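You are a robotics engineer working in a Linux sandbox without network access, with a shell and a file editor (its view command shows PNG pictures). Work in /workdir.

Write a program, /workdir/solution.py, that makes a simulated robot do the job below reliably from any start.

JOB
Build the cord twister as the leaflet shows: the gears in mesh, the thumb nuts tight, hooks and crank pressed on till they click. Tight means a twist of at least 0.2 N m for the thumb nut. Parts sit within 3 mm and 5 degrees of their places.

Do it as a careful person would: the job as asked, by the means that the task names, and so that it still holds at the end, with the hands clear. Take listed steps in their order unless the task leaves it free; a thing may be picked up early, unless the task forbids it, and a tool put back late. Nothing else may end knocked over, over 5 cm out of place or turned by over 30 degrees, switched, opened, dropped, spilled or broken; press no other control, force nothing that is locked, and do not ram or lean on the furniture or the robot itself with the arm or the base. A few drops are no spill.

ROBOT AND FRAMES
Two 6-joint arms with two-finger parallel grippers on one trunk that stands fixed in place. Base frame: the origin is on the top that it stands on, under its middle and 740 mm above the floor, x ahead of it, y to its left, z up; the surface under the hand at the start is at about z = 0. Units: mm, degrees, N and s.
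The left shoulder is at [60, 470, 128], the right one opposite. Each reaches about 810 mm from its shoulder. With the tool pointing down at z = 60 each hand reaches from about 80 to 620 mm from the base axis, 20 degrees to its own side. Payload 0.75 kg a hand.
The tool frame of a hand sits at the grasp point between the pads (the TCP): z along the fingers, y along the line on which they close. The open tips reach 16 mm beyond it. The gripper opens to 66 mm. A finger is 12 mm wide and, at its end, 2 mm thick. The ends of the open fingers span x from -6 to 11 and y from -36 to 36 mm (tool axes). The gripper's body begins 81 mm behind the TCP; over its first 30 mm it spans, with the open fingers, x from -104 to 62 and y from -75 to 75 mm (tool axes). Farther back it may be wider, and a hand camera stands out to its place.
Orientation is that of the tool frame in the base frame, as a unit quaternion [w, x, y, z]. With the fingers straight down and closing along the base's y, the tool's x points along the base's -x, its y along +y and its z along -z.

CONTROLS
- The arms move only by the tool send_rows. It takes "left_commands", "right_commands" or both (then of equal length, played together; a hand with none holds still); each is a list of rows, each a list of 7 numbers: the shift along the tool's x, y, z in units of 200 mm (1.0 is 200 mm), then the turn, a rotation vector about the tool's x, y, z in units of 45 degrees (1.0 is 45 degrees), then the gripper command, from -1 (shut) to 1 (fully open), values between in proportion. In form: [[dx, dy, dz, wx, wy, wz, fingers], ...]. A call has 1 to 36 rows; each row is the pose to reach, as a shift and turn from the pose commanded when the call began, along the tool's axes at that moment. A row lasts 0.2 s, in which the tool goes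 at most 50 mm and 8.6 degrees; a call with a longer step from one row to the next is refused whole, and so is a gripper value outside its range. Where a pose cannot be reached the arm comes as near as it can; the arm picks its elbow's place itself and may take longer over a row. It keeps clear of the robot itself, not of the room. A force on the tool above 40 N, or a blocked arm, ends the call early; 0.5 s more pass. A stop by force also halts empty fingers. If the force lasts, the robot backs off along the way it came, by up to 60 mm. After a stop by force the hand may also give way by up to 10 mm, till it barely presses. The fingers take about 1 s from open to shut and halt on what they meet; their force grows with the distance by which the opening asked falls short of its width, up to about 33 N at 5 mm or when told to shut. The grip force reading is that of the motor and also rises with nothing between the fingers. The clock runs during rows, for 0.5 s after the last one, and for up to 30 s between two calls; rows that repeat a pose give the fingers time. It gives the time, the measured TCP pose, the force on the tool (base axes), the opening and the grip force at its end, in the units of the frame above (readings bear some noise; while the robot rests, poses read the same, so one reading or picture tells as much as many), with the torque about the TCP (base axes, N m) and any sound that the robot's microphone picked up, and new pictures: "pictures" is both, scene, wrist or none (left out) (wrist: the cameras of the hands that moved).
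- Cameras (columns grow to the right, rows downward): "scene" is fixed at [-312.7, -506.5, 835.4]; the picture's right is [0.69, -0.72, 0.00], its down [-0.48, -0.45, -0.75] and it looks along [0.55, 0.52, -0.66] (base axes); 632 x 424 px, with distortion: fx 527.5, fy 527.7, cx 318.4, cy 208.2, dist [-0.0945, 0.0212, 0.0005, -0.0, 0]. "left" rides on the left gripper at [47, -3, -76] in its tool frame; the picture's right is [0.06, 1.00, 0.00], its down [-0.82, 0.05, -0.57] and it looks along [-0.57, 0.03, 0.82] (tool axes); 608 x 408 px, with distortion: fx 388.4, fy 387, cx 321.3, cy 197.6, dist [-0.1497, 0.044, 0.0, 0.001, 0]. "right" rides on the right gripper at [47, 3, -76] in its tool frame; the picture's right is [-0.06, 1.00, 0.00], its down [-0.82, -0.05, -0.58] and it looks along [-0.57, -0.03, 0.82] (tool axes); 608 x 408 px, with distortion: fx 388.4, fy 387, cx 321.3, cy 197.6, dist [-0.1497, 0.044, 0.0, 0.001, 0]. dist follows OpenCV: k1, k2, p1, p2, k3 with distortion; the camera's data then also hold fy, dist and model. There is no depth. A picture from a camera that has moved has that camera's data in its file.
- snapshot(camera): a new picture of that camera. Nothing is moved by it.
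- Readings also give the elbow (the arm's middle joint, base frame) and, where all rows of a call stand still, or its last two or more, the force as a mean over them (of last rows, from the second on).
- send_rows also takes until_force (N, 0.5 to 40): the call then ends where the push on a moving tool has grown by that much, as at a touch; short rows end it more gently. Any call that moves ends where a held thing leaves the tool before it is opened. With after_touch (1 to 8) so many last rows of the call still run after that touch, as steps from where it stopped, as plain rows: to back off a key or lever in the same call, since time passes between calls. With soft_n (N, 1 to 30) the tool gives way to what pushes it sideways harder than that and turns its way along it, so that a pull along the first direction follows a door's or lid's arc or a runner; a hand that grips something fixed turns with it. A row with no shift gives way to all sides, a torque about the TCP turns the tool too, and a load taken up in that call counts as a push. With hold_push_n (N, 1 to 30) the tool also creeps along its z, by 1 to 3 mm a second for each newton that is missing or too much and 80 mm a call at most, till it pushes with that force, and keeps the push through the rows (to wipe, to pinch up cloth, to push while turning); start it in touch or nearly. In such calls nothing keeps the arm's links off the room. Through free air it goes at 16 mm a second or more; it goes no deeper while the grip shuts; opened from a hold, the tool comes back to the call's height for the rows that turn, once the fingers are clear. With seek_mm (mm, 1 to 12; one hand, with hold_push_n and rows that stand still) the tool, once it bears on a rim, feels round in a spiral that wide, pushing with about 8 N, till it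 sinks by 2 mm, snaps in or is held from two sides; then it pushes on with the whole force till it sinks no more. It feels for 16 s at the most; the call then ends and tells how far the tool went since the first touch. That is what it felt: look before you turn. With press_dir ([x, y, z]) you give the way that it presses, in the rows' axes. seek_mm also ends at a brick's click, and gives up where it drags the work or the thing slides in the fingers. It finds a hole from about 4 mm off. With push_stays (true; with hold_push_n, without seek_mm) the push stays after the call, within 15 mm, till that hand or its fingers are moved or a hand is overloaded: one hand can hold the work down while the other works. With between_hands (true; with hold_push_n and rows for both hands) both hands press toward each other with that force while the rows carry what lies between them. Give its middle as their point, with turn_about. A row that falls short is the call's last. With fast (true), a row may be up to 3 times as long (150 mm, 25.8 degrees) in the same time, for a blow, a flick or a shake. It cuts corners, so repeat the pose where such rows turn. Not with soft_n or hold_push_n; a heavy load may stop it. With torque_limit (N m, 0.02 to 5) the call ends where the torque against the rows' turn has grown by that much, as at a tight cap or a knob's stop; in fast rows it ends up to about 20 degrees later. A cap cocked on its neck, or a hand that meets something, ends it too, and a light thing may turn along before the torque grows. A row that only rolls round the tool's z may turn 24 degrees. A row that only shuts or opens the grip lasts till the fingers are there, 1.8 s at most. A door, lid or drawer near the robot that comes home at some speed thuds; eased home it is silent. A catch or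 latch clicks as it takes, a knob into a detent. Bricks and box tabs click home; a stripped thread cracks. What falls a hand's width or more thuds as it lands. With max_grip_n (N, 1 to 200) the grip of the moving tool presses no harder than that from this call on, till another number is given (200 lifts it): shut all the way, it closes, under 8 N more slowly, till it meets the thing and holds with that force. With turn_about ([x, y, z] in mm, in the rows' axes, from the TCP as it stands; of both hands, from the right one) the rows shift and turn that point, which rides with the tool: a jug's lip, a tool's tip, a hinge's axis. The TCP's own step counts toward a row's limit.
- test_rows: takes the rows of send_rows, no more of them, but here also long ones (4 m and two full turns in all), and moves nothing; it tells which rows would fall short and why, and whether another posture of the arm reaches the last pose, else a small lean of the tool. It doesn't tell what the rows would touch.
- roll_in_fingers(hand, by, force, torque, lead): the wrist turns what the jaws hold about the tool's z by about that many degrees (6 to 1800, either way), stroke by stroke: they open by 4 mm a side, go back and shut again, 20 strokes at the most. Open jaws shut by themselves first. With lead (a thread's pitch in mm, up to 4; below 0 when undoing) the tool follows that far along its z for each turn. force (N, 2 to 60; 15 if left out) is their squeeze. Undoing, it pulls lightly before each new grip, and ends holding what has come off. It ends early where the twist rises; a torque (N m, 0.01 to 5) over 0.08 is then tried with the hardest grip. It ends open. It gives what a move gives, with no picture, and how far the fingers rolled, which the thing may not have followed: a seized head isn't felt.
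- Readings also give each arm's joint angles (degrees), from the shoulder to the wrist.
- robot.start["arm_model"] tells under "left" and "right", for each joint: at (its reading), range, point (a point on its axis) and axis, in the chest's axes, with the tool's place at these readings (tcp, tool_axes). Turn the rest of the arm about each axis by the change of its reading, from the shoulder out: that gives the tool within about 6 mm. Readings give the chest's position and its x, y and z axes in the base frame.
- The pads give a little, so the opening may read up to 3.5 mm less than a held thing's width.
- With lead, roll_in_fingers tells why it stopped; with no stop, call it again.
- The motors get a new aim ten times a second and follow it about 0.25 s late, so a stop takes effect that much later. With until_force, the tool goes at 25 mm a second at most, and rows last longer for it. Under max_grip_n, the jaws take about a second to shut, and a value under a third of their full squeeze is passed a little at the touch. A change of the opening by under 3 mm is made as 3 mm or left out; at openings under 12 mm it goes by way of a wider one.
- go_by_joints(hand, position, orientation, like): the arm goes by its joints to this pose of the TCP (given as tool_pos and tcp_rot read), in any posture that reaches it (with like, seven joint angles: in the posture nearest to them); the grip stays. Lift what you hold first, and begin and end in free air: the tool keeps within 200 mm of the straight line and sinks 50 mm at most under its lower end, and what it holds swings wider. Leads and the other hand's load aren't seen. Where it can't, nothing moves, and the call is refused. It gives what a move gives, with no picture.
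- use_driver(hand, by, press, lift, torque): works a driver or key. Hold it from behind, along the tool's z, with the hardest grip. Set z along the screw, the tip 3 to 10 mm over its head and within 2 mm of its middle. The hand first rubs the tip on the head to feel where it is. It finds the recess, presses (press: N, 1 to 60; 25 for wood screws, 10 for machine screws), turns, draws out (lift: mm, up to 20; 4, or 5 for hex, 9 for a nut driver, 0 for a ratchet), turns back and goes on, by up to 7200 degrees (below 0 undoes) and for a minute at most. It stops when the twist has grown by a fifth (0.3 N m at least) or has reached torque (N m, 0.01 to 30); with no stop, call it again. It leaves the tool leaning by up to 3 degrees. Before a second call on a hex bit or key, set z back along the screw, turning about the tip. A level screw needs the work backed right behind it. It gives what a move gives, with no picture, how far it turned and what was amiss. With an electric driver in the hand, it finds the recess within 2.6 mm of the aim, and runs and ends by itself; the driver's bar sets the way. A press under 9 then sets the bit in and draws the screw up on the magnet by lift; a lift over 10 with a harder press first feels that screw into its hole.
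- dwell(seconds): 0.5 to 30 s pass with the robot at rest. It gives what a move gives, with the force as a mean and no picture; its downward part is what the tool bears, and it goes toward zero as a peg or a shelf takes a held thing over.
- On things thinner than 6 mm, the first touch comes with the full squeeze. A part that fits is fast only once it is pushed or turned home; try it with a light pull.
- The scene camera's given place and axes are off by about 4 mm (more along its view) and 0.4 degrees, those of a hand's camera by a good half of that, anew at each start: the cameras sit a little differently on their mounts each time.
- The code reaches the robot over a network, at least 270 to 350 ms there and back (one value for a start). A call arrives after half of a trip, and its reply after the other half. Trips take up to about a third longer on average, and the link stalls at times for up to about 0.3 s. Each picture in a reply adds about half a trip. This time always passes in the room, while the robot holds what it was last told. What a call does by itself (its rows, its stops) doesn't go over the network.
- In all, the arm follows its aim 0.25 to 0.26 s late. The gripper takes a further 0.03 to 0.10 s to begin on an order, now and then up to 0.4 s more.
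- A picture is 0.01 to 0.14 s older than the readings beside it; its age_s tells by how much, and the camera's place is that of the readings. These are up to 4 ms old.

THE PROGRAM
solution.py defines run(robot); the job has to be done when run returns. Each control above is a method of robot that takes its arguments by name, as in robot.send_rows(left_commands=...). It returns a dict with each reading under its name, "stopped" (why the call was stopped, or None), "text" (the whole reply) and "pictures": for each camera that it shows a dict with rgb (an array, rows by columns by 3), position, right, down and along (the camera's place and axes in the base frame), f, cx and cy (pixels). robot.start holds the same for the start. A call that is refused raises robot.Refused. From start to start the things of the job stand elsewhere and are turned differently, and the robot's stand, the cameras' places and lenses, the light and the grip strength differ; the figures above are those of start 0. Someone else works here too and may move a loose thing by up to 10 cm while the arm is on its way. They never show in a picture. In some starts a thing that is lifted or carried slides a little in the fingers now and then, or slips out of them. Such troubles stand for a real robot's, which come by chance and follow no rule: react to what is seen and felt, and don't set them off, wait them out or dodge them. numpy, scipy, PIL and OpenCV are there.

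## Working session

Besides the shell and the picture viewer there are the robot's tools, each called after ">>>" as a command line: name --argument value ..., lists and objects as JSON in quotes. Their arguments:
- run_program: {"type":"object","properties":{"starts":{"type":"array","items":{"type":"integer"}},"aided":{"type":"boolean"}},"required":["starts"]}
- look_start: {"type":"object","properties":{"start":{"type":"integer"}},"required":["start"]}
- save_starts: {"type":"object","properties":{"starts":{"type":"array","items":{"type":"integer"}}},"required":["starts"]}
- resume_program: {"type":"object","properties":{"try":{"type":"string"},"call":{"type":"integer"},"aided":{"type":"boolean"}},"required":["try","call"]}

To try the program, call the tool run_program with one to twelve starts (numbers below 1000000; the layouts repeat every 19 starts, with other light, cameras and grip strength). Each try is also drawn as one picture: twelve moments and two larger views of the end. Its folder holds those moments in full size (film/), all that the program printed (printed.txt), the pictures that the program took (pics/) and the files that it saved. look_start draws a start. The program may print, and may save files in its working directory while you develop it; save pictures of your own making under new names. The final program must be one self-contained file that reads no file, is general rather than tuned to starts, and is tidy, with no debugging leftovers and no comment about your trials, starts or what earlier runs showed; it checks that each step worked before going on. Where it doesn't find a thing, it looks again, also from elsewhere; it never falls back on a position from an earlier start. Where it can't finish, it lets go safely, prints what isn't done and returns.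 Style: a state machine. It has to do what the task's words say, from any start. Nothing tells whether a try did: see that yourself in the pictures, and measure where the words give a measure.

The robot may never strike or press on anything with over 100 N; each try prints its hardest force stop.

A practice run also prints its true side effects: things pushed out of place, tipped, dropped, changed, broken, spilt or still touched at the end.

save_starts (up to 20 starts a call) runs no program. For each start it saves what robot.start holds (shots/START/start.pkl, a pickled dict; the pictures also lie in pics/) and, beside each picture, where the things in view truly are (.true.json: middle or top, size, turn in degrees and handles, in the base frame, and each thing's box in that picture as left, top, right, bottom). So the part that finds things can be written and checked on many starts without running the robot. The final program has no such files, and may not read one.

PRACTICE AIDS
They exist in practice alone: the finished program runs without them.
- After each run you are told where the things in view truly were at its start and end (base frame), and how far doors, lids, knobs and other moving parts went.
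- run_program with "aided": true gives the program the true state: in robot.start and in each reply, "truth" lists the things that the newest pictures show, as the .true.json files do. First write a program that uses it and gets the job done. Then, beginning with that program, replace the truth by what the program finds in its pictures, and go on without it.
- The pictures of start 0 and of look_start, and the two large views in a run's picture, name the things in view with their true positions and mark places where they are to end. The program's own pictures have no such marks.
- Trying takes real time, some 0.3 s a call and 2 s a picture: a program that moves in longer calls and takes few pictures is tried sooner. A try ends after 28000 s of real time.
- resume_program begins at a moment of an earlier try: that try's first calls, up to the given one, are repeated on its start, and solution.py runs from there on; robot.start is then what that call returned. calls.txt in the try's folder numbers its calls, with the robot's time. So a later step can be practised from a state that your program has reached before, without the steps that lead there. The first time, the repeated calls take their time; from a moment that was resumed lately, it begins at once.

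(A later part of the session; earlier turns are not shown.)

```bash
cd /workdir && cat src/a_geometry.py src/c_shapes.py src/f_plan.py
```

```text
import collections
import itertools

import cv2
import numpy as np
from scipy.spatial.transform import Rotation

cv2.setNumThreads(1)

# ---------------------------------------------------------------------------
# Frames and arm kinematics (mm, degrees)
# ---------------------------------------------------------------------------

X, Y, Z = np.eye(3)
DOWN = np.diag([-1.0, 1.0, -1.0])
SHOULDER = {"left": np.array([60.0, 470.0, 128.0]), "right": np.array([60.0, -470.0, 128.0])}
UPPER_ARM, FOREARM, HAND = np.array([60.0, 0.0, 300.0]), 300.0, 200.0
JOINT_LOW = np.array([-170.0, -100.0, 24.0, -165.0, 18.0, -168.0])
JOINT_HIGH = np.array([170.0, 67.0, 174.0, 165.0, 122.0, 168.0])


def turn(vector):
    """Rotation matrix of a rotation vector in degrees."""
    return cv2.Rodrigues(np.radians(np.asarray(vector, float)))[0]


def turn_of(matrix):
    return np.degrees(Rotation.from_matrix(matrix[:3, :3]).as_rotvec())


def frame(place=(0, 0, 0), rotation=None):
    pose = np.eye(4)
    pose[:3, 3] = place
    if rotation is not None:
        pose[:3, :3] = rotation
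    return pose


def flat(place, yaw=0.0):
    return frame(place, turn(Z * yaw))


def inv(pose):
    return frame(-pose[:3, :3].T @ pose[:3, 3], pose[:3, :3].T)


def apply(pose, points):
    return np.asarray(points, float) @ pose[:3, :3].T + pose[:3, 3]


def shifted(pose, by):
    return frame(pose[:3, 3] + by, pose[:3, :3])


def nudged(pose, step):
    """The pose shifted by step[:3] and turned about its own origin by step[3:], in outer axes."""
    return frame(pose[:3, 3] + step[:3], turn(step[3:]) @ pose[:3, :3])


def step_between(old, new):
    return np.r_[new[:3, 3] - old[:3, 3], turn_of(new[:3, :3] @ old[:3, :3].T)]


def wrap(angle, period=360.0):
    return (angle + period / 2) % period - period / 2


def heading(vector):
    return np.degrees(np.arctan2(vector[1], vector[0]))


def towards(angle):
    return np.array([np.cos(np.radians(angle)), np.sin(np.radians(angle)), 0.0])


def norm(vector):
    return np.linalg.norm(vector, axis=-1)


def unit(vector):
    return vector / (norm(vector)[..., None] + 1e-12)


def tilt_of(pose):
    return np.degrees(np.arccos(np.clip(pose[2, 2], -1, 1)))


def plumb(pose):
    """Whether the z axis points about straight up or down."""
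    return abs(pose[2, 2]) > 0.94


def hand_turn(yaw, pitch=0.0):
    """Fingers down with the camera looking towards yaw; a positive pitch lowers the camera's side."""
    return turn(Z * yaw) @ turn(-Y * pitch) @ DOWN


def chain(side, joints):
    """Tool pose, and a point on each joint's axis with that axis."""
    waist = turn(Z * joints[0])
    upper = waist @ turn(Y * joints[1])
    fore = upper @ turn(Y * joints[2])
    roll = fore @ turn(Z * joints[3])
    tool = roll @ turn(Y * joints[4]) @ turn(Z * joints[5])
    elbow = SHOULDER[side] + upper @ UPPER_ARM
    wrist = elbow + fore[:, 2] * FOREARM
    points = np.array([SHOULDER[side], SHOULDER[side], elbow, wrist, wrist, wrist])
    axes = np.array([Z, waist[:, 1], waist[:, 1], fore[:, 2], roll[:, 1], tool[:, 2]])
    return frame(wrist + tool[:, 2] * HAND, tool), points, axes


def forward(side, joints):
    return chain(side, joints)[0]


def inverse(side, pose):
    """Elbow-up joint angles of a tool pose; the arm is stretched out where it is too short."""
    wrist = pose[:3, 3] - pose[:3, 2] * HAND - SHOULDER[side]
    upper = norm(UPPER_ARM)
    span = np.clip(norm(wrist), 30, upper + FOREARM - 1e-3)
    slope = np.degrees(np.arctan2(norm(wrist[:2]), wrist[2]))
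    rise = np.degrees(np.arccos((upper ** 2 + span ** 2 - FOREARM ** 2) / (2 * upper * span)))
    drop = np.degrees(np.arccos((FOREARM ** 2 + span ** 2 - upper ** 2) / (2 * FOREARM * span)))
    shoulder = slope - rise - np.degrees(np.arctan2(UPPER_ARM[0], UPPER_ARM[2]))
    rest = (turn(Z * heading(wrist)) @ turn(Y * (slope + drop))).T @ pose[:3, :3]
    return np.array([heading(wrist), shoulder, slope + drop - shoulder, heading(rest[:, 2]), tilt_of(rest),
                     heading([-rest[2, 0], rest[2, 1]])])


def within_limits(joints):
    return joints is not None and bool(np.all((joints > JOINT_LOW) & (joints < JOINT_HIGH)))


# ---------------------------------------------------------------------------
# Shapes of the kit and of the hand. A part's origin is the middle of its bore's mouth, z runs up the bore.
# ---------------------------------------------------------------------------

PLATE_TOP, WASHER_TOP, PIN_TOP, POST_TOP = 11.0, 13.0, 23.0, 57.3
COVER_FOOT, COVER_TOP, THREAD_TOP, SHAFT_TOP = 36.0, 41.0, 47.0, 55.0
CATCH_TOP, CATCH_FOOT = 47.0, 46.0
MIDDLE_PIN, CRANK_PIN = (25.0, 0.0), (-35.3, 0.0)
SMALL_PINS = [tuple(MIDDLE_PIN + 45.3 * towards(angle)[:2]) for angle in (0, 120, -120)]
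POSTS = [(-87.7, 0.0), (57.7, 51.9), (57.7, -51.9)]
TEETH = {"middle gear": 24, "crank gear": 24, "small gear": 12}
PAD_X, TIP_Z = 2.8, 16.2


def gear(paint, teeth, root, tip, hub, shaft):
    middle = (root + tip) / 2
    tooth = [(radius, side * width, z) for radius, width in ((root - 0.5, 1.8), (middle, 1.6), (tip, 0.7))
             for side in (-1, 1) for z in (0.2, 6.4)] + [(root - 0.5, 0, 7.8), (tip - 0.6, 0, 7.6)]
    solids = [Solid(apply(flat((0, 0, 0), k * 360 / teeth), tooth), paint) for k in range(teeth)]
    solids.append(drum(paint, (root, 0.2), (root, 7.6)))
    solids.append(drum("steel" if paint == "white" else paint, (hub, 8), (hub, 21), (hub - 0.8, 21.8)))
    if shaft:
        solids.append(drum("steel", (4.7, 22), (4.7, 31.5), weight=0.4))
        solids.append(drum("steel", (3.5, 32), (3.5, 40.3), (2.2, 42)))
    return solids


def wire(path):
    """A bent steel wire in the plane y = 0, through points (x, z)."""
    bead = 1.2 * unit(np.array([(x, y, z) for x in (-1, 0, 1) for y in (-1, 0, 1) for z in (-1, 0, 1) if x or y or z]))
    return [Solid(np.vstack([bead + (x, 0, z) for x, z in ends]), "wire", weight=0.5) for ends in zip(path, path[1:])]


HOOK_CREASES = [(3.75, 0, -90, -90), (8, 0, -90, 0), (8, 15.3, 0, 45), (5, 18.4, 45, 90)]
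HOOK_BODY = [drum("steel", (8, 0), (8, 15.3), (5, 18.4), creases=HOOK_CREASES)] + wire([(0, 18.4), (0, 23.6)])
HOOK_LOOP = wire([(0, 23.6)] + [(0, 32.8) + 7.75 * towards(angle)[:2] for angle in np.linspace(-48, 183, 9)])
SHAPES = {
    "middle gear": gear("white", 24, 27.1, 32.0, 11.9, False),
    "crank gear": gear("red", 24, 27.1, 32.0, 11.9, True),
    "small gear": gear("yellow", 12, 12.0, 17.0, 9.9, True),
    "sleeve": [drum("black", (8, 0.2), (8, 24.8), creases=[(3.5, 24.8, 90, 90), (8, 24.8, 0, 90)])],
    "cover": [block("glass", (-127, 63), (-66, 66), (0, 5), hides=False), drum("black", (9.9, 5), (9.9, 24), (9, 25))],
    "nut": [drum("yellow", (12.7, 4.1), (12.7, 13), creases=[(3.3, 13, 90, 90), (12.7, 13, 0, 90), (12.7, 4.1, -90, 0)]),
            drum("yellow", (6.95, 0), (6.95, 4.1), creases=[(3.3, 0, -90, -90), (6.95, 0, -90, 0), (6.95, 4.1, -90, 0)])],
    "hook": HOOK_BODY + HOOK_LOOP,
    "crank": [drum("black", (9, 0), (9, 17.2)), block("black", (-8.6, 37.3), (-6.5, 6.5), (17.2, 22.2)),
              drum("red", (5.7, 22.2), (7.8, 24.3), (7.8, 44), (5.7, 46.1), at=(29.9, 0))],
    "peg board": [block("wood", (-100, 100), (-30, 30), (0, 8)), drum("wood", (4, 8), (4, 25), at=(79, 20.5))]
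    + [drum("wood", (3.2, 8), (3.2, 20), at=(x, -7.5)) for x in (-77.5, -26, 25.5, 77.5)],
    "roll": [drum("wood", (18, 0), (18, 76), (6, 85)), drum("wood", (5, 85), (5, 97))],
}
# The plate is made of tiles, since the lens bends long edges.
PLATE_RIM, BASE = np.array([104.7, 69.7, np.inf]), []
for x, y in itertools.product((-105, -52.5, 0, 52.5), (-70, -23.3, 23.3)):
    tile = block("green", (x, x + 52.5), (y, y + 46.7), (0, PLATE_TOP - 1.4), weight=0)
    tile.corners = np.clip(tile.corners, -PLATE_RIM, PLATE_RIM)
    top = np.clip(tile.corners[1::2] + 1.4 * Z, 1.4 - PLATE_RIM, PLATE_RIM - 1.4)
    BASE += [tile, Solid([*tile.corners[1::2], *top], "green")]
for pin in [MIDDLE_PIN, CRANK_PIN, *SMALL_PINS]:
    BASE.append(drum("yellow", (8, PLATE_TOP), (8, WASHER_TOP), at=pin))
    BASE.append(drum("steel", (2.8, WASHER_TOP), (2.8, PIN_TOP - 1), (1.8, PIN_TOP), at=pin, weight=0.3))
for post in POSTS:
    BASE.append(drum(None, (3, PLATE_TOP), (3, 43), at=post))
    BASE.append(drum("steel", (3, 43), (3, POST_TOP - 1.2), (2, POST_TOP - 0.2), at=post, weight=0.5))

# The leaflet's origin is the middle of its foot; it leans back along x, and two green prints give it away.
LEAFLET_FACE = frame(rotation=turn(Y * 30))
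LEAFLET = [block(None, (x - 5, x + 5), (y - 8, y + 113), (0, min(265, 8 + 1.73 * (x + 6))))
           for x in range(0, 176, 6) for y in range(-210, 210, 105)]
LEAFLET_PRINTS = [np.array([(-73, 16), (-176, 16), (-176, 85), (-73, 85)]), np.array([(83, 40), (-9, 18), (-32, 60), (60, 82)])]
ROBOT = [drum(None, (52, 0), (52, 50)), drum(None, (36, 0), (36, 400))]
for shoulder in SHOULDER.values():
    ROBOT += [Solid([(shoulder[0] + x, shoulder[1] + side * y, z) for side in (-1, 1) for z in (0, 8)
                     for x, y in ((115, 43), (54, 102), (-39, 102), (-210, 50))]), drum(None, (70, 0), (70, 170), at=shoulder)]
# Round its feet the robot keeps its hands out of these discs: middle, radius, lower and upper face.
KEEP_OUT = [(SHOULDER["left"][:2], 117, 36, 86), (SHOULDER["right"][:2], 117, 36, 86), (np.zeros(2), 58, 36, 62)]

FINGER = np.array([(-1.9, 0, TIP_Z), (8.1, 0, TIP_Z), (8.1, 1.75, TIP_Z), (-16, 2.35, -41.3), (20.1, 25, -41.3),
                   (-16, 25, -41.3)])
FINGER_SHADOW = np.array([(-2.6, -0.6, TIP_Z + 0.5), (8.8, -0.6, TIP_Z + 0.5), (8.8, 2.6, TIP_Z + 0.5),
                          (-24, 2.6, -70), (21.5, 26, -41.3), (24, 34, -55), (-24, 70, -70), (4, 70, -25)])


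def pair(points, gap):
    """The same points on both fingers, in the tool frame."""
    one = points + (0, gap / 2, 0)
    return [one, one * (1, -1, 1)]


# Where a part is held: its width there, the height in it that the fingertips stay above when it stands, and the
# point of it that is taken when it lies.
Hold = collections.namedtuple("Hold", "width floor point")
HOLDS = {
    "middle gear": Hold(24, 10.0, (0, 0, 16)), "crank gear": Hold(24, 10.0, (0, 0, 16)),
    "small gear": Hold(20, 10.0, (0, 0, 16)), "sleeve": Hold(16, 12.0, (0, 0, 16)), "cover": Hold(20, 7.0, (0, 0, 12)),
    "nut": Hold(26, 2.6, (0, 0, 8.5)), "hook": Hold(16, 3.0, (0, 0, 8.5)), "crank": Hold(16, 25.0, (29.9, 0, 35)),
}
# The tilts of its bore at which a part comes to rest, if that is not only upright.
RESTS = {"crank gear": (0, 131), "small gear": (0, 112), "sleeve": (0, 90), "nut": (0, 90, 180),
         "hook": (90,), "crank": (90,)}
TIPS = np.array([(-1.9, 0, TIP_Z), (8.1, 0, TIP_Z)])


def pad_of(kind):
    return np.array([0.0 if kind == "nut" else PAD_X, 0, 12.5])

# ---------------------------------------------------------------------------
# Room for the hand: grips and ways that keep clear of everything known
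# ---------------------------------------------------------------------------

HOME = {"left": np.array([270.0, 330.0, 0.0]), "right": np.array([270.0, -300.0, 0.0])}
PARKED = {"left": frame((260, 450, 200), DOWN), "right": frame((270, -420, 220), DOWN)}
FINGER_POINTS = np.array([(x, y, TIP_Z - up) for up in (0, 3, 6, 10, 15, 21, 28, 37, 47, 58)
                          for x in np.linspace(-1.9 - 0.245 * up, 8.1 + 0.21 * up, 4) for y in (0, 1.8 + 0.4 * up)])
BODY_POINTS = np.array([(x, y, -81) for x in np.linspace(-104, 62, 11) for y in np.linspace(-75, 75, 9)]
                       + [(x, y, z) for x in (-104, -20, 62) for y in (-75, 0, 75) for z in (-111,)]
                       + [(x, y, -60) for x in (-26, 26) for y in (-62, -30, 30, 62)]
                       + [point for z in (-160, -230) for point in ring(58, z, 8)])


class Room:
    """A map of heights over the table, widened by a little and by more."""

    CORNER, SIZE = np.array([-250, -800]), (1100, 1700)

    def __init__(self, solids):
        heights = np.zeros(self.SIZE, np.float32)
        for solid in sorted(solids, key=lambda solid: solid.corners[:, 2].max()):
            polygon = cv2.convexHull(np.int32(np.round((solid.corners[:, :2] - self.CORNER)[:, ::-1])))
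            cv2.fillConvexPoly(heights, polygon, float(solid.corners[:, 2].max()))
        self.tight = cv2.dilate(heights, np.ones((3, 3)))
        self.loose = cv2.dilate(heights, np.ones((13, 13)))

    def above(self, points, heights):
        cells = np.clip(np.round(points[:, :2] - self.CORNER).astype(int), 0, np.array(self.SIZE) - 1)
        return (points[:, 2] - heights[cells[:, 0], cells[:, 1]]).min()

    def free(self, thing, margin=14):
        """Whether there is bare table under and round a thing."""
        corners = corners_of(thing.solids)[:, :2] - self.CORNER
        low, high = np.int32(corners.min(0) - margin), np.int32(corners.max(0) + margin)
        mask = np.zeros(high - low, np.uint8)
        polygon = cv2.convexHull(np.int32(corners - low)[:, ::-1].copy())
        cv2.fillConvexPoly(mask, polygon, 1)
        cv2.polylines(mask, [polygon], True, 1, 2 * margin)
        return not self.tight[low[0]:high[0], low[1]:high[1]][mask > 0].any()

    def clearance(self, pose, opening, loosely=False, load=()):
        """How far the hand, and the points of a load, are above what stands under them."""
        fingers = apply(pose, np.vstack([*pair(FINGER_POINTS, opening), *load]))
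        return min(self.above(fingers, self.loose if loosely else self.tight),
                   self.above(apply(pose, BODY_POINTS), self.loose) - 4)


def leeway(side, joints, opening):
    """How far the hand is from where the robot will not let it go."""
    tool, gaps = forward(side, joints), [50.0]
    for middle, radius, low, high in KEEP_OUT:
        if norm(tool[:2, 3] - middle) < radius + 150:
            points = apply(tool, np.vstack([*pair(FINGER_POINTS, opening), BODY_POINTS]))
            points = np.vstack([tool[:3, 3], points])
            outside = np.array([norm(points[:, :2] - middle) - radius, low - points[:, 2], points[:, 2] - high])
            gaps += [outside.max(0).min(), norm(np.maximum(outside[:, 0], 0)) - 16]
    return min(gaps)


def backed(pose, height):
    """The pose lifted by a height; near the robot's feet it is drawn away from them as well."""
    for middle, radius, _, _ in KEEP_OUT:
        if norm(pose[:2, 3] - middle) < radius + 45:
            return shifted(pose, height * np.r_[0.7 * unit(pose[:2, 3] - middle), 1])
    return shifted(pose, Z * height)


def strain(arm, pose, opening):
    """How awkward a pose is for an arm: 0 well inside its ranges, more where it has failed, None outside."""
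    joints = arm.solve(pose)
    gap = leeway(arm.side, joints, opening) if within_limits(joints) else -np.inf
    if gap < -5:
        return None
    spare = np.minimum(joints - JOINT_LOW, JOINT_HIGH - joints)
    misses = [step_between(pose, failure) for failure in arm.failures]
    failures = sum(norm(miss[:3]) < 48 and norm(miss[3:]) < 20 for miss in misses)
    return np.maximum(0, 1 - spare / (20, 10, 25, 40, 20, 25)).sum() + max(0, 8 - gap) / 3 + 3 * max(0, -gap) + 5 * failures


def raised(arm, pose, height):
    """The pose lifted to a height, drawn towards the arm's home as far as it takes to be reached."""
    lifted = shifted(pose, Z * max(0, height - pose[2, 3]))
    inwards = unit((HOME[arm.side] - pose[:3, 3]) * (1, 1, 0))
    return next((shifted(lifted, inwards * way) for way in range(0, 160, 10)
                 if arm.reaches(shifted(lifted, inwards * way))), lifted)


def route(arm, goal, room, load=(), pace=30.0):
    """Joint readings of a way up, across and down to a goal."""
    start, best, best_gap = arm.pose, None, -np.inf
    if norm((goal - start)[:2, 3]) < 25 and norm(step_between(start, goal)[3:]) < 8:
        return arm.line(goal, pace=pace)
    for height, detour in itertools.product((125, 175, 230), ((0, 0), (0.6, 0), (0, 0.6), (0.6, 0.6), (1, 1))):
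        ends = [raised(arm, start, height), raised(arm, goal, height)]
        vias = [shifted(end, (HOME[arm.side] - end[:3, 3]) * (share, share, 0)) for end, share in zip(ends, detour) if share]
        stops = [arm.solve(pose) for pose in (ends[0], *vias, ends[1])]
        if any(joints is None for joints in stops):
            continue
        stops[1:-1] = [np.clip(joints, JOINT_LOW, JOINT_HIGH) for joints in stops[1:-1]]
        across = [joints for legs in zip(stops, stops[1:]) for joints in arm.swing(*legs, pace)]
        poses = [true_pose(arm.side, joints, arm.errors) for joints in across]
        gaps = [min(room.clearance(pose, arm.opening, True, load), leeway(arm.side, joints, WIDE), pose[2, 3] - 70)
                for joints, pose in zip(across, poses)]
        gap = min(gaps) - min(12, gaps[0], gaps[-1])
        path = arm.line(ends[0], start, pace) + across + arm.line(goal, ends[1], pace)
        if gap > best_gap and arm.can_follow(path):
            best, best_gap = path, gap
        if best_gap > -1:
            break
    if best is None or best_gap < -12:
        raise OutOfReach(f"there is no clear way for the {arm.side} arm")
    return best


def grip_on(thing, yaw, pitch, rise=0.0, lean=0.0, short=0.0, aside=0.0):
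    """The tool pose that holds a thing.

    The hand may stop short of a standing one. For a lying one, yaw and short go by its bore, round which the hand
    may lean, and aside goes by its x.
    """
    hold, pad, bore = HOLDS[thing.kind], pad_of(thing.kind), heading(thing.pose[:, 2])
    rotation = hand_turn(yaw if plumb(thing.pose) else bore + yaw, pitch)
    dip = -((TIPS - pad) @ rotation.T)[:, 2].min()
    if plumb(thing.pose):
        floor = hold.floor if thing.pose[2, 2] > 0 else corners_of(SHAPES[thing.kind])[:, 2].max() - 1.8
        point = apply(thing.pose, (*hold.point[:2], floor)) + (dip + rise) * Z + short * towards(yaw)
        return frame(point - rotation @ pad, rotation)
    about = frame(apply(thing.pose, np.add(hold.point, (aside, 0, short))), turn(towards(bore) * lean))
    return about @ frame(Z * (rise + min(0, dip + 2 - hold.width / 2)) - rotation @ pad, rotation)


def grip_choices(thing):
    """Ways to take a thing: a cost, and the arguments of grip_on."""
    if plumb(thing.pose):
        slants = [(abs(pitch) / 12, pitch) for pitch in (0, 15, -15, 30, -30, -44)]
        slants.append((6, -40, -6 if thing.kind == "sleeve" else 0, 0, 3))
        slants += [(3, 50), (3, -40)] if tilt_of(thing.pose) > 90 else []
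        return [(cost, yaw, *rest) for cost, *rest in slants for yaw in range(0, 360, 15)]
    if thing.kind in TEETH:
        over = tilt_of(thing.pose) - 90
        return [(5 - pitch / 15 + abs(lean) / 10, yaw, sign * pitch, abs(lean) / 7, lean, np.clip((over + 13 - pitch) / 6, 0, 5))
                for yaw, sign in ((180, 1), (0, -1)) for pitch in (54, 43, 35, 20, 0) for lean in (0, 20, -20) if pitch > over - 25]
    depths = ((0, 0, 0), (1.2, 2.5, 0), (2.5, 3.5, 20), (2.5, 3.5, -20), (3.5, 4, 28), (3.5, 4, -28), (4, 5, 0))
    steep = [(3 + abs(pitch - 50) / 10, 180, pitch + tilt_of(thing.pose) - 90) for pitch in (50, 46, 54)]
    holds = [(0, 0, 0), (5, -27, -29.9)] if thing.kind == "crank" else [(0, 0, 0)]
    return steep + [(cost + extra + abs(pitch) / 25, yaw, pitch, rise, lean, short, aside) for extra, short, aside in holds
                    for yaw in (0, 180) for pitch in (0, 20, -20, 35, -35) for cost, rise, lean in depths]


def on_table(kind, rotation, tilt):
    """The pose next to a rotation in which a part touches the table with its bore at a tilt, and is over the origin."""
    bore = turn(Z * heading(rotation[:, 2])) @ turn(Y * tilt)[:, 2]
    side = unit(np.cross(bore, rotation[:, 0] * (1, 1, kind != "crank")))
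    pose = frame(rotation=np.c_[np.cross(side, bore), side, bore])
    lowest = apply(pose, corners_of(SHAPES[kind]))[:, 2].min()
    return shifted(pose, -apply(pose, middle_of(kind)) * (1, 1, 0) - Z * lowest)


def releases(kind, in_hand):
    """Yield the ways to put a held part down: a cost, its pose when it is let go, and the pose that it falls into."""
    slope = heading(-in_hand[[2, 0], 2])
    for tilt in RESTS.get(kind, (0,)):
        pitch = min(wrap(slope - tilt), wrap(slope + tilt), key=abs)
        miss = pitch - np.clip(pitch, -43, 54)
        rotation = hand_turn(0, pitch - miss) @ in_hand[:3, :3]
        if abs(miss) < (36 if kind in TEETH else 5 if kind == "nut" else 20):
            yield (abs(miss) / 4 + (tilt - min(RESTS.get(kind, (0,)))) / 15,
                   on_table(kind, rotation, tilt_of(rotation) if abs(miss) > 2 else tilt), on_table(kind, rotation, tilt))


def fitness(arm, pose, room, width, lift=45):
    """The cost of having the open hand at a pose and the opening to use there, or None if it cannot be there."""
    cost = strain(arm, pose, width + 14)
    if cost is None or not arm.reaches(backed(pose, lift)):
        return None
    for penalty, spare, loosely, least in ((0, 14, True, 0.4), (1, 14, False, 0.4), (2, 7, False, 0.4), (12, 5, False, -3)):
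        if room.clearance(pose, width + spare, loosely) > least:
            return cost + penalty, width + spare
    return None
```

```bash
cd /workdir && cat src/d_arm.py
```

```text
# ---------------------------------------------------------------------------
# An arm. Its poses are true poses: readings corrected by a model of its errors that is learnt from the base.
# ---------------------------------------------------------------------------

WIDE, SHUT = 66.0, 0.0
# Six joint offsets, the give of five joints under load (degrees per N m), and the seat of the fingers.
ERRORS_EXPECTED = np.r_[np.zeros(6), 0.05, 0.05, 0.3, 0.1, 0.0, np.zeros(6)]
ERRORS_SPREAD = np.array([1.5, 1, 1, 2, 2, 2.5, 0.06, 0.12, 0.4, 0.3, 0.1, 0.4, 0.3, 0.6, 0.15, 0.15, 0.1])
SIGHTING_NOISE = np.diag([0.2, 0.2, 0.2, 0.06, 0.06, 0.06]) ** 2


class Trouble(Exception):
    """A step did not go as planned."""


class OutOfReach(Trouble):
    """The arm has no way to a pose."""


def weight_torques(side, joints):
    tool, points, axes = chain(side, joints)
    masses = [((points[1] + points[2]) / 2, 0.8), ((points[2] + points[3]) / 2, 0.7), (apply(tool, (-15, 0, -120)), 0.7)]
    torques = np.zeros(6)
    for joint in range(1, 6):
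        for place, mass in masses[min(joint - 1, 2):]:
            lever = place - points[joint]
            torques[joint] += (axes[joint, 1] * lever[0] - axes[joint, 0] * lever[1]) * mass * 9.81e-3
    return torques


def joint_errors(side, joints, errors):
    return errors[:6] + np.r_[0, errors[6:11]] * weight_torques(side, joints)


def true_pose(side, joints, errors):
    return forward(side, joints + joint_errors(side, joints, errors)) @ frame(errors[11:14], turn(errors[14:]))


def camera_of(picture):
    left, _, right = np.linalg.svd(np.array([picture["right"], picture["down"], picture["along"]]).T)
    return frame(picture["position"], left @ right)


def eased(count):
    share = np.arange(1, count + 1) / count
    return share - 0.6 * np.sin(2 * np.pi * share) / (2 * np.pi)


class Arm:
    def __init__(self, robot, side):
        self.robot, self.side = robot, side
        self.errors, self.slack, self.opening = ERRORS_EXPECTED.copy(), np.zeros(6), WIDE
        self.failures, self.clicked = [], False
        self.read(robot.start)
        picture = robot.start["pictures"][side]
        self.mount, self.gains = inv(forward(side, self.joints)) @ camera_of(picture), white_balance(picture)
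        fingers = [Solid(corners, "finger") for corners in pair(FINGER, self.gap)]
        fit = Fit([View(picture, self.mount)], fingers, np.eye(4), (3, 3, 3, 0.25, 0.25, 0.25), (16, 10, 6, 3, 2))
        if fit.support > 0.4:
            self.mount = inv(fit.pose) @ self.mount

    def read(self, reply):
        w, x, y, z = reply[self.side + "_tcp_rot"]
        self.reply, self.gap = reply, reply[self.side + "_finger_gap"]
        self.joints = inverse(self.side, frame(reply[self.side + "_tool_pos"], Rotation.from_quat([x, y, z, w]).as_matrix()))
        self.push, self.twist = reply[self.side + "_ft_force"][2], reply[self.side + "_torque"][2]
        self.clicked |= any(sound in str(reply.get("heard")) for sound in ("snap", "click"))

    @property
    def pose(self):
        return true_pose(self.side, self.joints, self.errors)

    def solve(self, pose):
        """The joint readings at which the tool truly has this pose, or None."""
        joints = inverse(self.side, pose @ inv(frame(self.errors[11:14], turn(self.errors[14:]))))
        return joints - joint_errors(self.side, joints, self.errors) if 16 < joints[2] < 184 else None

    def reaches(self, pose):
        return within_limits(self.solve(pose))

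    def can_follow(self, path):
        """Whether the joints can go through these readings, or nearly."""
        return (all(joints is not None for joints in path) and abs(path - np.clip(path, JOINT_LOW, JOINT_HIGH)).max() < 13
                and abs(np.diff([self.joints, *path], axis=0)).max() < 90)

    def look(self):
        if self.side not in (self.reply.get("pictures") or {}):
            self.reply = dict(self.reply, pictures=self.robot.snapshot(camera=self.side)["pictures"])
        return Shot(self, self.reply["pictures"][self.side])

    def line(self, goal, start=None, pace=25.0):
        """Joint readings along a straight line, about pace mm a row."""
        start = self.pose if start is None else start
        step = step_between(start, goal)
        count = int(np.ceil(max(norm(step[:3]) / pace, norm(step[3:]) / 4.0, 0.5)))
        return [self.solve(nudged(start, step * share)) for share in eased(count)]

    def swing(self, start, goal, pace=25.0):
        """Joint readings along an even turn of all joints."""
        poses = [forward(self.side, start + (goal - start) * share) for share in np.linspace(0, 1, 9)]
        steps = np.array([step_between(*ends) for ends in zip(poses, poses[1:])])
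        count = int(np.ceil(8 * max(norm(steps[:, :3]).max() / pace, norm(steps[:, 3:]).max() / (0.17 * pace), 0.1)))
        return [start + (goal - start) * share for share in eased(count)]

    def friction(self, joints):
        """How far each joint rests off its command: by the arm's weight, and to either side of that by friction."""
        load = weight_torques(self.side, joints)[1]
        return np.array([0, -0.19 * load, -0.3, 0, 0, 0]), np.array([0.33, 0.1 + 0.085 * abs(load), 0.4, 0.07, 0.07, 0.24])

    def follow(self, path, picture=False, pressing=False, **options):
        """Move through joint readings, leading each joint by the slack that its friction takes up.

        With pressing, the way by which the arm stays short of its goal is kept in mind for the next move.
        """
        if not self.can_follow(path):
            raise OutOfReach(f"the {self.side} arm cannot go that way")
        path = np.clip(path, JOINT_LOW - 3, JOINT_HIGH + 3)
        sag, band = self.friction(self.joints)
        last, aims = self.joints, [self.joints + sag + self.slack]
        for joints in (*path, path[-1]):
            sag, band = self.friction(joints)
            moves = abs(joints - last) > 0.03
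            self.slack = np.where(moves, np.sign(joints - last) * band, np.clip(self.slack, -band, band))
            last = np.where(moves, joints, last)
            aim = last + sag + self.slack
            step = step_between(forward(self.side, aims[-1]), forward(self.side, aim))
            aims += list(np.linspace(aims[-1], aim, 2 + int(max(norm(step[:3]) / 46, norm(step[3:]) / 7.8)))[1:])
        poses = [forward(self.side, aim) for aim in aims]
        while len(poses) > 1:
            origin, rows = inv(poses[0]), []
            while len(poses) > 1 and len(rows) < 36 and not (rows and norm(np.array(rows[-1][3:6])) > 3.5):
                poses.pop(0)
                rows.append(self.row(origin @ poses[0]))
            self.send(rows, picture and len(poses) == 1, **options)
            if self.reply["stopped"]:
                self.slack = np.zeros(6)
                raise Trouble(self.reply["stopped"])
            if any("out of reach" in name for name in self.reply):
                self.failures.append(true_pose(self.side, path[-1], self.errors))
                raise OutOfReach(f"the {self.side} arm fell short")
        if pressing:
            self.slack = self.slack + last - self.joints

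    def row(self, change):
        return [float(value) for value in (*change[:3, 3] / 200, *turn_of(change) / 45, self.opening / 33 - 1)]

    def send(self, rows, picture=False, **options):
        if picture:
            options["pictures"] = "wrist"
        self.read(self.robot.send_rows(**{self.side + "_commands": rows}, **options))

    def go(self, goal, pace=25.0, **options):
        self.follow(self.line(goal, pace=pace), **options)

    def relax(self):
        """Stop pressing."""
        self.follow([self.joints])

    def settle(self, goal, within=0.7, tries=4):
        """Correct the tool's place sideways with the wrist alone, whose joints have next to no friction."""
        touch = self.push + 6
        for _ in range(tries):
            tool, points, axes = chain(self.side, self.joints)
            miss = step_between(self.pose, goal)[[0, 1, 5]]
            if (norm(miss[:2]) < within and abs(miss[2]) < within / 2) or self.push > touch:
                break
            slopes = np.c_[np.radians(np.cross(axes[3:], tool[:3, 3] - points[3:]))[:, :2], axes[3:, 2]].T
            self.follow([self.joints + np.r_[0, 0, 0, np.clip(np.linalg.lstsq(slopes, miss, rcond=0.02)[0], -2, 2)]])

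    def roll(self, angle, step=23.0, picture=False, **options):
        """Turn the last joint alone."""
        turns = np.linspace(0, angle, 2 + int(abs(angle) / step))[1:]
        rest = self.row(np.eye(4))
        self.send([[*rest[:5], float(part) / 45, rest[6]] for part in (*turns, turns[-1])], picture, **options)
        self.slack[5] = np.sign(angle) * self.friction(self.joints)[1][5]
        if self.reply["stopped"]:
            self.slack = np.zeros(6)

    def grip(self, opening, picture=False, **options):
        self.opening = opening
        self.send([self.row(np.eye(4))] * 2, picture, **options)


class Shot(View):
    """A hand camera's picture, with the arm's state at that moment."""

    def __init__(self, arm, picture):
        self.arm, self.joints, self.tool = arm, arm.joints, arm.pose
        fingers = [apply(self.tool, side) for side in pair(FINGER_SHADOW, arm.gap)]
        super().__init__(picture, self.tool @ arm.mount, fingers, arm.gains)

    def refresh(self):
        self.tool = true_pose(self.arm.side, self.joints, self.arm.errors)
        self.camera = self.tool @ self.arm.mount


def calibrate(arms, sightings, base):
    """Fit the arms' errors and the base's place to sightings (shot, fit) of the base; returns the base's pose."""
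    size = len(ERRORS_SPREAD)
    expected = np.r_[np.tile(ERRORS_EXPECTED, len(arms)), base[:2, 3], heading(base[:, 0])]
    spread = np.r_[np.tile(ERRORS_SPREAD, len(arms)), 50, 50, 10]
    seen = []
    for shot, base_in_tool, evidence in sightings:
        noise = np.linalg.inv(evidence + 1e-3 * np.eye(6)) + SIGHTING_NOISE
        seen.append((arms.index(shot.arm), shot.joints, base_in_tool, np.linalg.cholesky(np.linalg.inv(noise)).T))

    def misses(values):
        back, found = inv(flat((*values[-3:-1], 0), values[-1])), []
        for index, joints, base_in_tool, scale in seen:
            miss = back @ true_pose(arms[index].side, joints, values[index * size:][:size]) @ base_in_tool
            found.append(scale @ np.r_[miss[:3, 3], turn_of(miss)])
        return np.array(found)

    values = expected.copy()
    for attempt in range(6):
        now = misses(values)
        trust = 1 / np.sqrt(1 + (norm(now)[:, None] / (3 + 300 / 5 ** attempt)) ** 2)
        slopes = np.array([((misses(values + 0.01 * step) - now) * trust).ravel() for step in np.diag(spread)]).T / 0.01
        pull = slopes.T @ (now * trust).ravel() + (values - expected) / spread
        values = values - spread * np.linalg.solve(slopes.T @ slopes + np.eye(len(values)), pull)
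    for index, arm in enumerate(arms):
        arm.errors = values[index * size:][:size]
    return flat((*values[-3:-1], 0), values[-1])
```

```bash
cd /workdir && cat src/e_things.py
```

```text
# ---------------------------------------------------------------------------
# Finding things
# ---------------------------------------------------------------------------


def standing(period=1.0, step=1.0):
    return [flat((0, 0, 0), yaw) for yaw in np.arange(0, period, step)]


def lying(anchor, height, rolls=(0,), step=15, tilt=90):
    """Poses of a part on its side that has its point anchor so high over the origin."""
    return [flat((0, 0, height), yaw) @ frame(rotation=turn(Y * tilt)) @ flat((0, 0, 0), roll) @ frame(-np.array(anchor))
            for yaw in range(0, 360, step) for roll in rolls]


# How a kind of thing is given away by a patch of a tint (its size, height and fill), the poses in which it may
# rest about that patch, and how much of its outline has to be seen from far and from near.
Look = collections.namedtuple("Look", "tint size height fill poses far near", defaults=(None, None, None))
LOOKS = {
    "peg board": Look("wood", 40, 8, 0.3, standing(360, 4), 0.55),
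    "roll": Look("wood", 12, 40, 0.45, standing(), 0.4),
    "cover": Look("knob", 5, 15, 0.35, standing(360, 3), 0.6, 0.55),
    "crank gear": Look("red", 14, 9, 0.5, standing(15, 3.75), 0.55, 0.55),
    "crank": Look("red", 4, 9, 0.3, lying((29.9, 0, 35), 8.5, (90, -90), 10), 0.5, 0.5),
    "small gear": Look("yellow", 7, 9, 0.35, standing(30, 7.5), 0.55, 0.55),
    "nut": Look("yellow", 7, 8, 0.35, standing(), 0.67, 0.58),
    "sleeve": Look("dark", 5, 12, 0.35, standing(), 0.68, 0.52),
    "middle gear": Look("busy", 20, 8, 0.1, standing(15, 3.75), 0.43, 0.45),
    "hook": Look("steel", 6, 8, 0.2, lying((0, 0, 12), 8) + lying((0, 0, 12), 8.7, tilt=104), 0.38, 0.4),
}
FALLEN = {"crank gear": lying((0, 0, 8), 24, (7.5,), 10, 131), "small gear": lying((0, 0, 10), 14.5, (15,), tilt=112),
          "sleeve": lying((0, 0, 12.5), 8)[:12],
          "nut": lying((0, 0, 8.5), 12) + lying((0, 0, 13), 0, step=360, tilt=180)}
TABLE = np.stack(np.meshgrid(np.arange(-40, 680, 2.0), np.arange(-440, 700, 2.0), [0.0], indexing="ij"), -1)[:, :, 0]


class Thing:
    def __init__(self, kind, pose, score=0.0):
        self.kind, self.pose, self.score = kind, pose, score

    @property
    def solids(self):
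        return [solid.moved(self.pose) for solid in SHAPES[self.kind]]

    @property
    def middle(self):
        return apply(self.pose, middle_of(self.kind))


def corners_of(solids):
    return np.vstack([solid.corners for solid in solids])


def middle_of(kind):
    corners = corners_of(SHAPES[kind])
    return (corners.min(0) + corners.max(0)) / 2


def spread_of(pose, doubts, about=(0, 0, 0)):
    """Doubts along and about outer axes through a point of a thing, as a covariance in the thing's own axes."""
    axes = np.kron(np.eye(2), pose[:3, :3].T)
    axes[:3, 3:] = np.radians(np.cross(about, pose[:3, :3]).T)
    return axes @ np.diag(np.array(doubts, float) ** 2) @ axes.T


def patches(views, look, aside=None, floor=0.0):
    """The places at which the views agree on a patch of the tint, the strongest first."""
    places, amount, seen = TABLE + Z * (floor + look.height), np.zeros(TABLE.shape[:2], np.float32), 0.0
    for index, view in enumerate(views):
        pixels = view.pixels(places)
        weight = view.clear(pixels) * np.float32(np.clip((520 - norm(places - view.eye)) / 200, 0, 1))
        if aside:
            weight *= ~view.lookup(aside[index], pixels)
        amount, seen = amount + weight * view.lookup(tint(view, look.tint), pixels), seen + weight
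    share = amount / np.maximum(seen, 0.1)
    amount = cv2.GaussianBlur(share, (0, 0), look.size / 2)
    if look.tint == "steel":
        amount -= 1.5 * cv2.GaussianBlur(share, (0, 0), 2 * look.size)
    peaks = (amount == cv2.dilate(amount, np.ones((9, 9)))) & (amount > look.fill)
    found = []
    for place in TABLE[peaks][np.argsort(-amount[peaks])] + Z * floor:
        if all(norm(place - other) > max(10, look.size) for other in found):
            found.append(place)
    return found


def best_views(views, points, count, aside=None):
    """The views that show some points best."""
    ranked = []
    for index, view in enumerate(views):
        pixels = view.pixels(points)
        shown = (view.clear(pixels) & ~view.lookup(aside[index], pixels) if aside else view.clear(pixels)).mean()
        distance = norm(points.mean(0) - view.eye)
        if shown > 0.45 and distance < 500:
            ranked.append((shown ** 3 / (distance + 100), view))
    return [view for _, view in sorted(ranked, key=lambda entry: -entry[0])[:count]]


def varied(poses, count):
    """The first so many poses, and after them the first that points in each other direction."""
    chosen = poses[:count]
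    for pose in poses[count:]:
        if all(pose[:3, 2] @ other[:3, 2] < 0.5 for other in chosen):
            chosen.append(pose)
    return chosen


def sheen(pose, views):
    """How much of the body of a hook at this pose looks like steel."""
    shown = [tint(view, "steel")[view.covered([HOOK_BODY[0].moved(pose)]) & (view.hidden == 0)] for view in views]
    return sum(map(np.sum, shown)) / (sum(map(len, shown)) + 150)


def search(kind, views, poses, reach, spread, tries, others=(), axes=(X, Y)):
    """The best fit of a thing from some poses, each slid by up to reach mm. A hook's body is found before its loop."""

    def fits(solids, starts):
        return [Fit(views, solids, start, spread(start), (5, 3, 2), others) for start in starts]

    if kind == "hook":
        bodies = fits(HOOK_BODY, varied(scan(views, HOOK_BODY, poses, reach, others, axes), tries))
        bodies = varied([fit.pose for fit in sorted(bodies, key=lambda fit: -fit.merit)], tries // 2 + 1)
        if sheen(bodies[0], views) < 0.3:
            return fits(SHAPES[kind], bodies[:1])[0]
        rolls = [body @ flat((0, 0, 0), roll) for body in bodies for roll in range(0, 360, 20)]
        pose = best_of(fits(SHAPES[kind], varied(scan(views, SHAPES[kind], rolls, 1.5, others, axes), tries))).pose
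        across = unit(np.cross(pose[:3, 2], Z) if axes[1] is Y else axes[1])
        poses, reach = [nudged(pose, np.r_[0, 0, 0, across * angle]) for angle in range(-9, 10, 3)], 2.5
    return best_of(fits(SHAPES[kind], varied(scan(views, SHAPES[kind], poses, reach, others, axes), tries)))


def identify(kind, views, poses, reach, others=()):
    """The thing of this kind that best explains the views, from some poses slid by up to reach mm."""

    def spread(pose):
        lean = 0.5 if plumb(pose) else 6
        return spread_of(pose, (3, 3, 1.5, lean, lean, 5), HOLDS[kind].point if kind in HOLDS else (0, 0, 0))

    thing = Thing(kind, search(kind, views, poses, reach, spread, 3 if kind == "hook" else 1, others).pose)
    thing.score = support_of(thing, views, others)
    return thing


def refitted(thing, view, others):
    """The thing as one more view has it, if it has hardly turned."""
    pose, lean = scan([view], SHAPES[thing.kind], [thing.pose], 5, others, view.camera[:3, :2].T)[0], 0.5 if plumb(thing.pose) else 2
    spread = spread_of(pose, (2, 2, 2, lean, lean, 2), HOLDS[thing.kind].point)
    return Thing(thing.kind, Fit([view], SHAPES[thing.kind], pose, spread, (5, 3, 2), others).pose)


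def support_of(thing, views, others):
    """How much of a thing's outline is seen; the views that show most of it count most."""
    fits = [Fit([view], SHAPES[thing.kind], thing.pose, (1, 1, 1, 0.5, 0.5, 0.5), (3, 2), others) for view in views]
    return sum(fit.support * fit.count for fit in fits) / (sum(fit.count for fit in fits) + 1)


def fit_held(shot, kind, in_hand):
    """The fit of a part between the fingers, which may have slid or turned there."""
    pad, expected = pad_of(kind), shot.tool @ in_hand

    def spread(pose, slide=2.0):
        doubts = spread_of(inv(shot.tool) @ pose, (slide, 0.4, slide, 1, 2 + slide, 1), apply(inv(pose) @ shot.tool, pad))
        return doubts + np.diag([0, 0, 0, 0, 0, 6 if kind == "hook" else 2]) ** 2

    fit = Fit([shot], SHAPES[kind], expected, spread(expected, 1.0), (8, 5, 3, 2))
    settled = fit.support > 0.72 and norm(fit.step[:3]) < 1.5 and norm(fit.step[3:5]) < 3
    for outs, angles in (((-3, 0, 3, 6), range(-20, 21, 4)), (range(-8, 13, 4), range(-44, 45, 4))):
        if not settled:
            slides = [shot.tool @ frame(pad + Z * out, turn(Y * angle)) @ frame(-pad) @ in_hand for out in outs for angle in angles]
            other = search(kind, [shot], slides, 6, spread, 6, axes=(shot.tool[:3, 0], 0.1 * shot.tool[:3, 1]))
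            fit = other if other.merit > 1.1 * fit.merit + 2 else fit
            settled = fit.support > 0.55
    return fit


def clutter(place, views, explained):
    """The share of unexplained detail round a place."""
    around, rough = np.vstack([place + ring(radius, 0, 64) for radius in (28, 32, 36, 40)]), []
    for view in views:
        pixels = view.pixels(around)
        free = view.clear(pixels) & (view.lookup(cv2.dilate(np.uint8(view.covered(explained)), np.ones((9, 9))), pixels) == 0)
        rough += list(view.lookup(tint(view, "rough"), pixels)[free])
    return sum(rough) / (len(rough) + 1)


def find_things(views, wanted, fixed, known, doubt, where, fallen, floor=0.0):
    """Find so many things of each kind on a floor, the doubted ones last. What is fixed or known is left aside."""

    def covered(view, solids):
        return view.covered([solid for solid in solids if solid.corners[:, 2].max() > floor + 1])

    def set_aside(thing):
        solids = {"peg board": [], "cover": thing.solids[1:]}.get(thing.kind, thing.solids)
        for view, mask in zip(views, aside):
            mask |= cv2.dilate(np.uint8(covered(view, solids)), np.ones((5, 5))) > 0

    found, aside = [], [covered(view, fixed) for view in views]
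    for thing in known:
        set_aside(thing)
    for kind, look in LOOKS.items():
        if not wanted.get(kind):
            continue
        boards = [thing for thing in (*known, *found) if thing.kind == "peg board"]
        candidates = []
        places = [place for place in patches(views, look, aside, floor)
                  if where(place) and norm(place) > 64 and min(norm((place - shoulder)[:2]) for shoulder in SHOULDER.values()) < 680]
        for place in places[:8 + 2 * wanted[kind]]:
            poses = [shifted(pose, place) for pose in look.poses + FALLEN.get(kind, []) * fallen]
            near = [board for board in boards if np.all(abs(apply(inv(board.pose), place)[:2]) < (125, 55))]
            if any(np.all(abs(apply(inv(board.pose), place)[:2]) < (104, 34)) for board in near) and kind != "roll":
                poses += [shifted(pose, Z * 8) for pose in poses]
            chosen = best_views(views, place + ring(2 * look.size, look.height), 3, aside)
            if chosen:
                others = [solid for other in (*known, *found) for solid in other.solids
                          if other in near or kind == "hook" and norm(other.middle - place) < 180]
                thing = identify(kind, chosen, poses, 6 + 0.6 * look.size, others)
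                if kind == "hook":
                    thing.score *= min(1, sheen(thing.pose, chosen) / 0.6)
                    thing.score *= 1 - 1.5 * clutter(thing.middle, chosen, [*fixed, *others])
                candidates.append(thing)
        count = 0
        for thing in sorted(candidates, key=lambda thing: 0.15 * doubt(thing) - thing.score):
            rivals = [other for other in (*known, *found) if other.kind == kind or other.kind not in ("peg board", "cover")]
            if count < wanted[kind] and thing.score > look.far and all(
                    norm(thing.middle - other.middle) > 18 for other in rivals):
                found.append(thing)
                set_aside(thing)
                count += 1
        for view in views:
            view.slopes.clear()
    return found


def find_base(view):
    """The fit of the bare base, from the pattern of its brass washers, or None."""
    green, pins = tint(view, "green"), np.array([(*pin, 0) for pin in (MIDDLE_PIN, CRANK_PIN, *SMALL_PINS)])
    washers = np.array([place for place in patches([view], Look("yellow", 6, WASHER_TOP, 0.2))
                        if view.lookup(green, view.pixels(place + ring(15, PLATE_TOP))).mean() > 0.5])
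    plate = np.array([(x, y, PLATE_TOP) for x in np.linspace(-95, 95, 9) for y in np.linspace(-60, 60, 7)])
    guesses = []
    for one, other in itertools.combinations(washers, 2):
        for first, second in itertools.permutations(pins, 2):
            if abs(norm(other - one) / norm(second - first) - 1) < 0.2:
                pose = flat((one + other) / 2, heading(other - one) - heading(second - first)) @ frame(-(first + second) / 2)
                misses = norm(apply(pose, pins)[:, None] - washers).min(0)
                pixels = view.pixels(apply(pose, plate))
                greens = view.lookup(green, pixels)[view.clear(pixels)]
                guesses.append((np.maximum(0, 1 - misses / 12).sum() + 4 * greens.sum() / (len(greens) + 1), pose))
    guesses.sort(key=lambda guess: -guess[0])
    fits = [Fit([view], BASE, pose, (15, 15, 20, 5, 5, 5), (24, 16, 10, 6, 3, 2)) for _, pose in guesses[:3]]
    fits = [fit for fit in fits if fit.support > 0.7 and fit.count > 80]
    return max(fits, key=lambda fit: fit.support) if fits else None


def find_leaflet(views, fixed):
    """The leaflet's pose: where the rims of its prints are green inside and not outside. None if it is not seen."""
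    marks, signs = [], []
    for corners in LEAFLET_PRINTS:
        for start, end in zip(corners, np.roll(corners, -1, 0)):
            outwards = unit(end - start)[::-1] * (-1, 1)
            for share, sign in itertools.product((0.25, 0.75), (1, -1)):
                marks.append((0, *(start + (end - start) * share - 6 * sign * outwards)))
                signs.append(sign)
    marks = apply(LEAFLET_FACE, marks)
    places = np.stack(np.meshgrid(np.arange(420, 680, 6.0), np.arange(-200, 500, 6.0), [0.0]), -1).reshape(-1, 1, 3)
    greens = [(view, tint(view, "green") & ~view.covered(fixed)) for view in views if view.camera[0, 2] > 0.35][:6]
    best, best_score = None, 0.3
    for yaw in range(-18, 19, 3):
        points, amount, seen = places + apply(flat((0, 0, 0), yaw), marks), 0.0, 0.3
        for view, green in greens:
            pixels = view.pixels(points)
            amount, seen = amount + view.lookup(green, pixels) * view.clear(pixels), seen + view.clear(pixels)
        score = np.broadcast_to(amount / seen, points.shape[:2]) @ signs / (len(signs) / 2)
        if score.max() > best_score:
            best, best_score = flat(places[score.argmax(), 0], yaw), score.max()
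    return best
```

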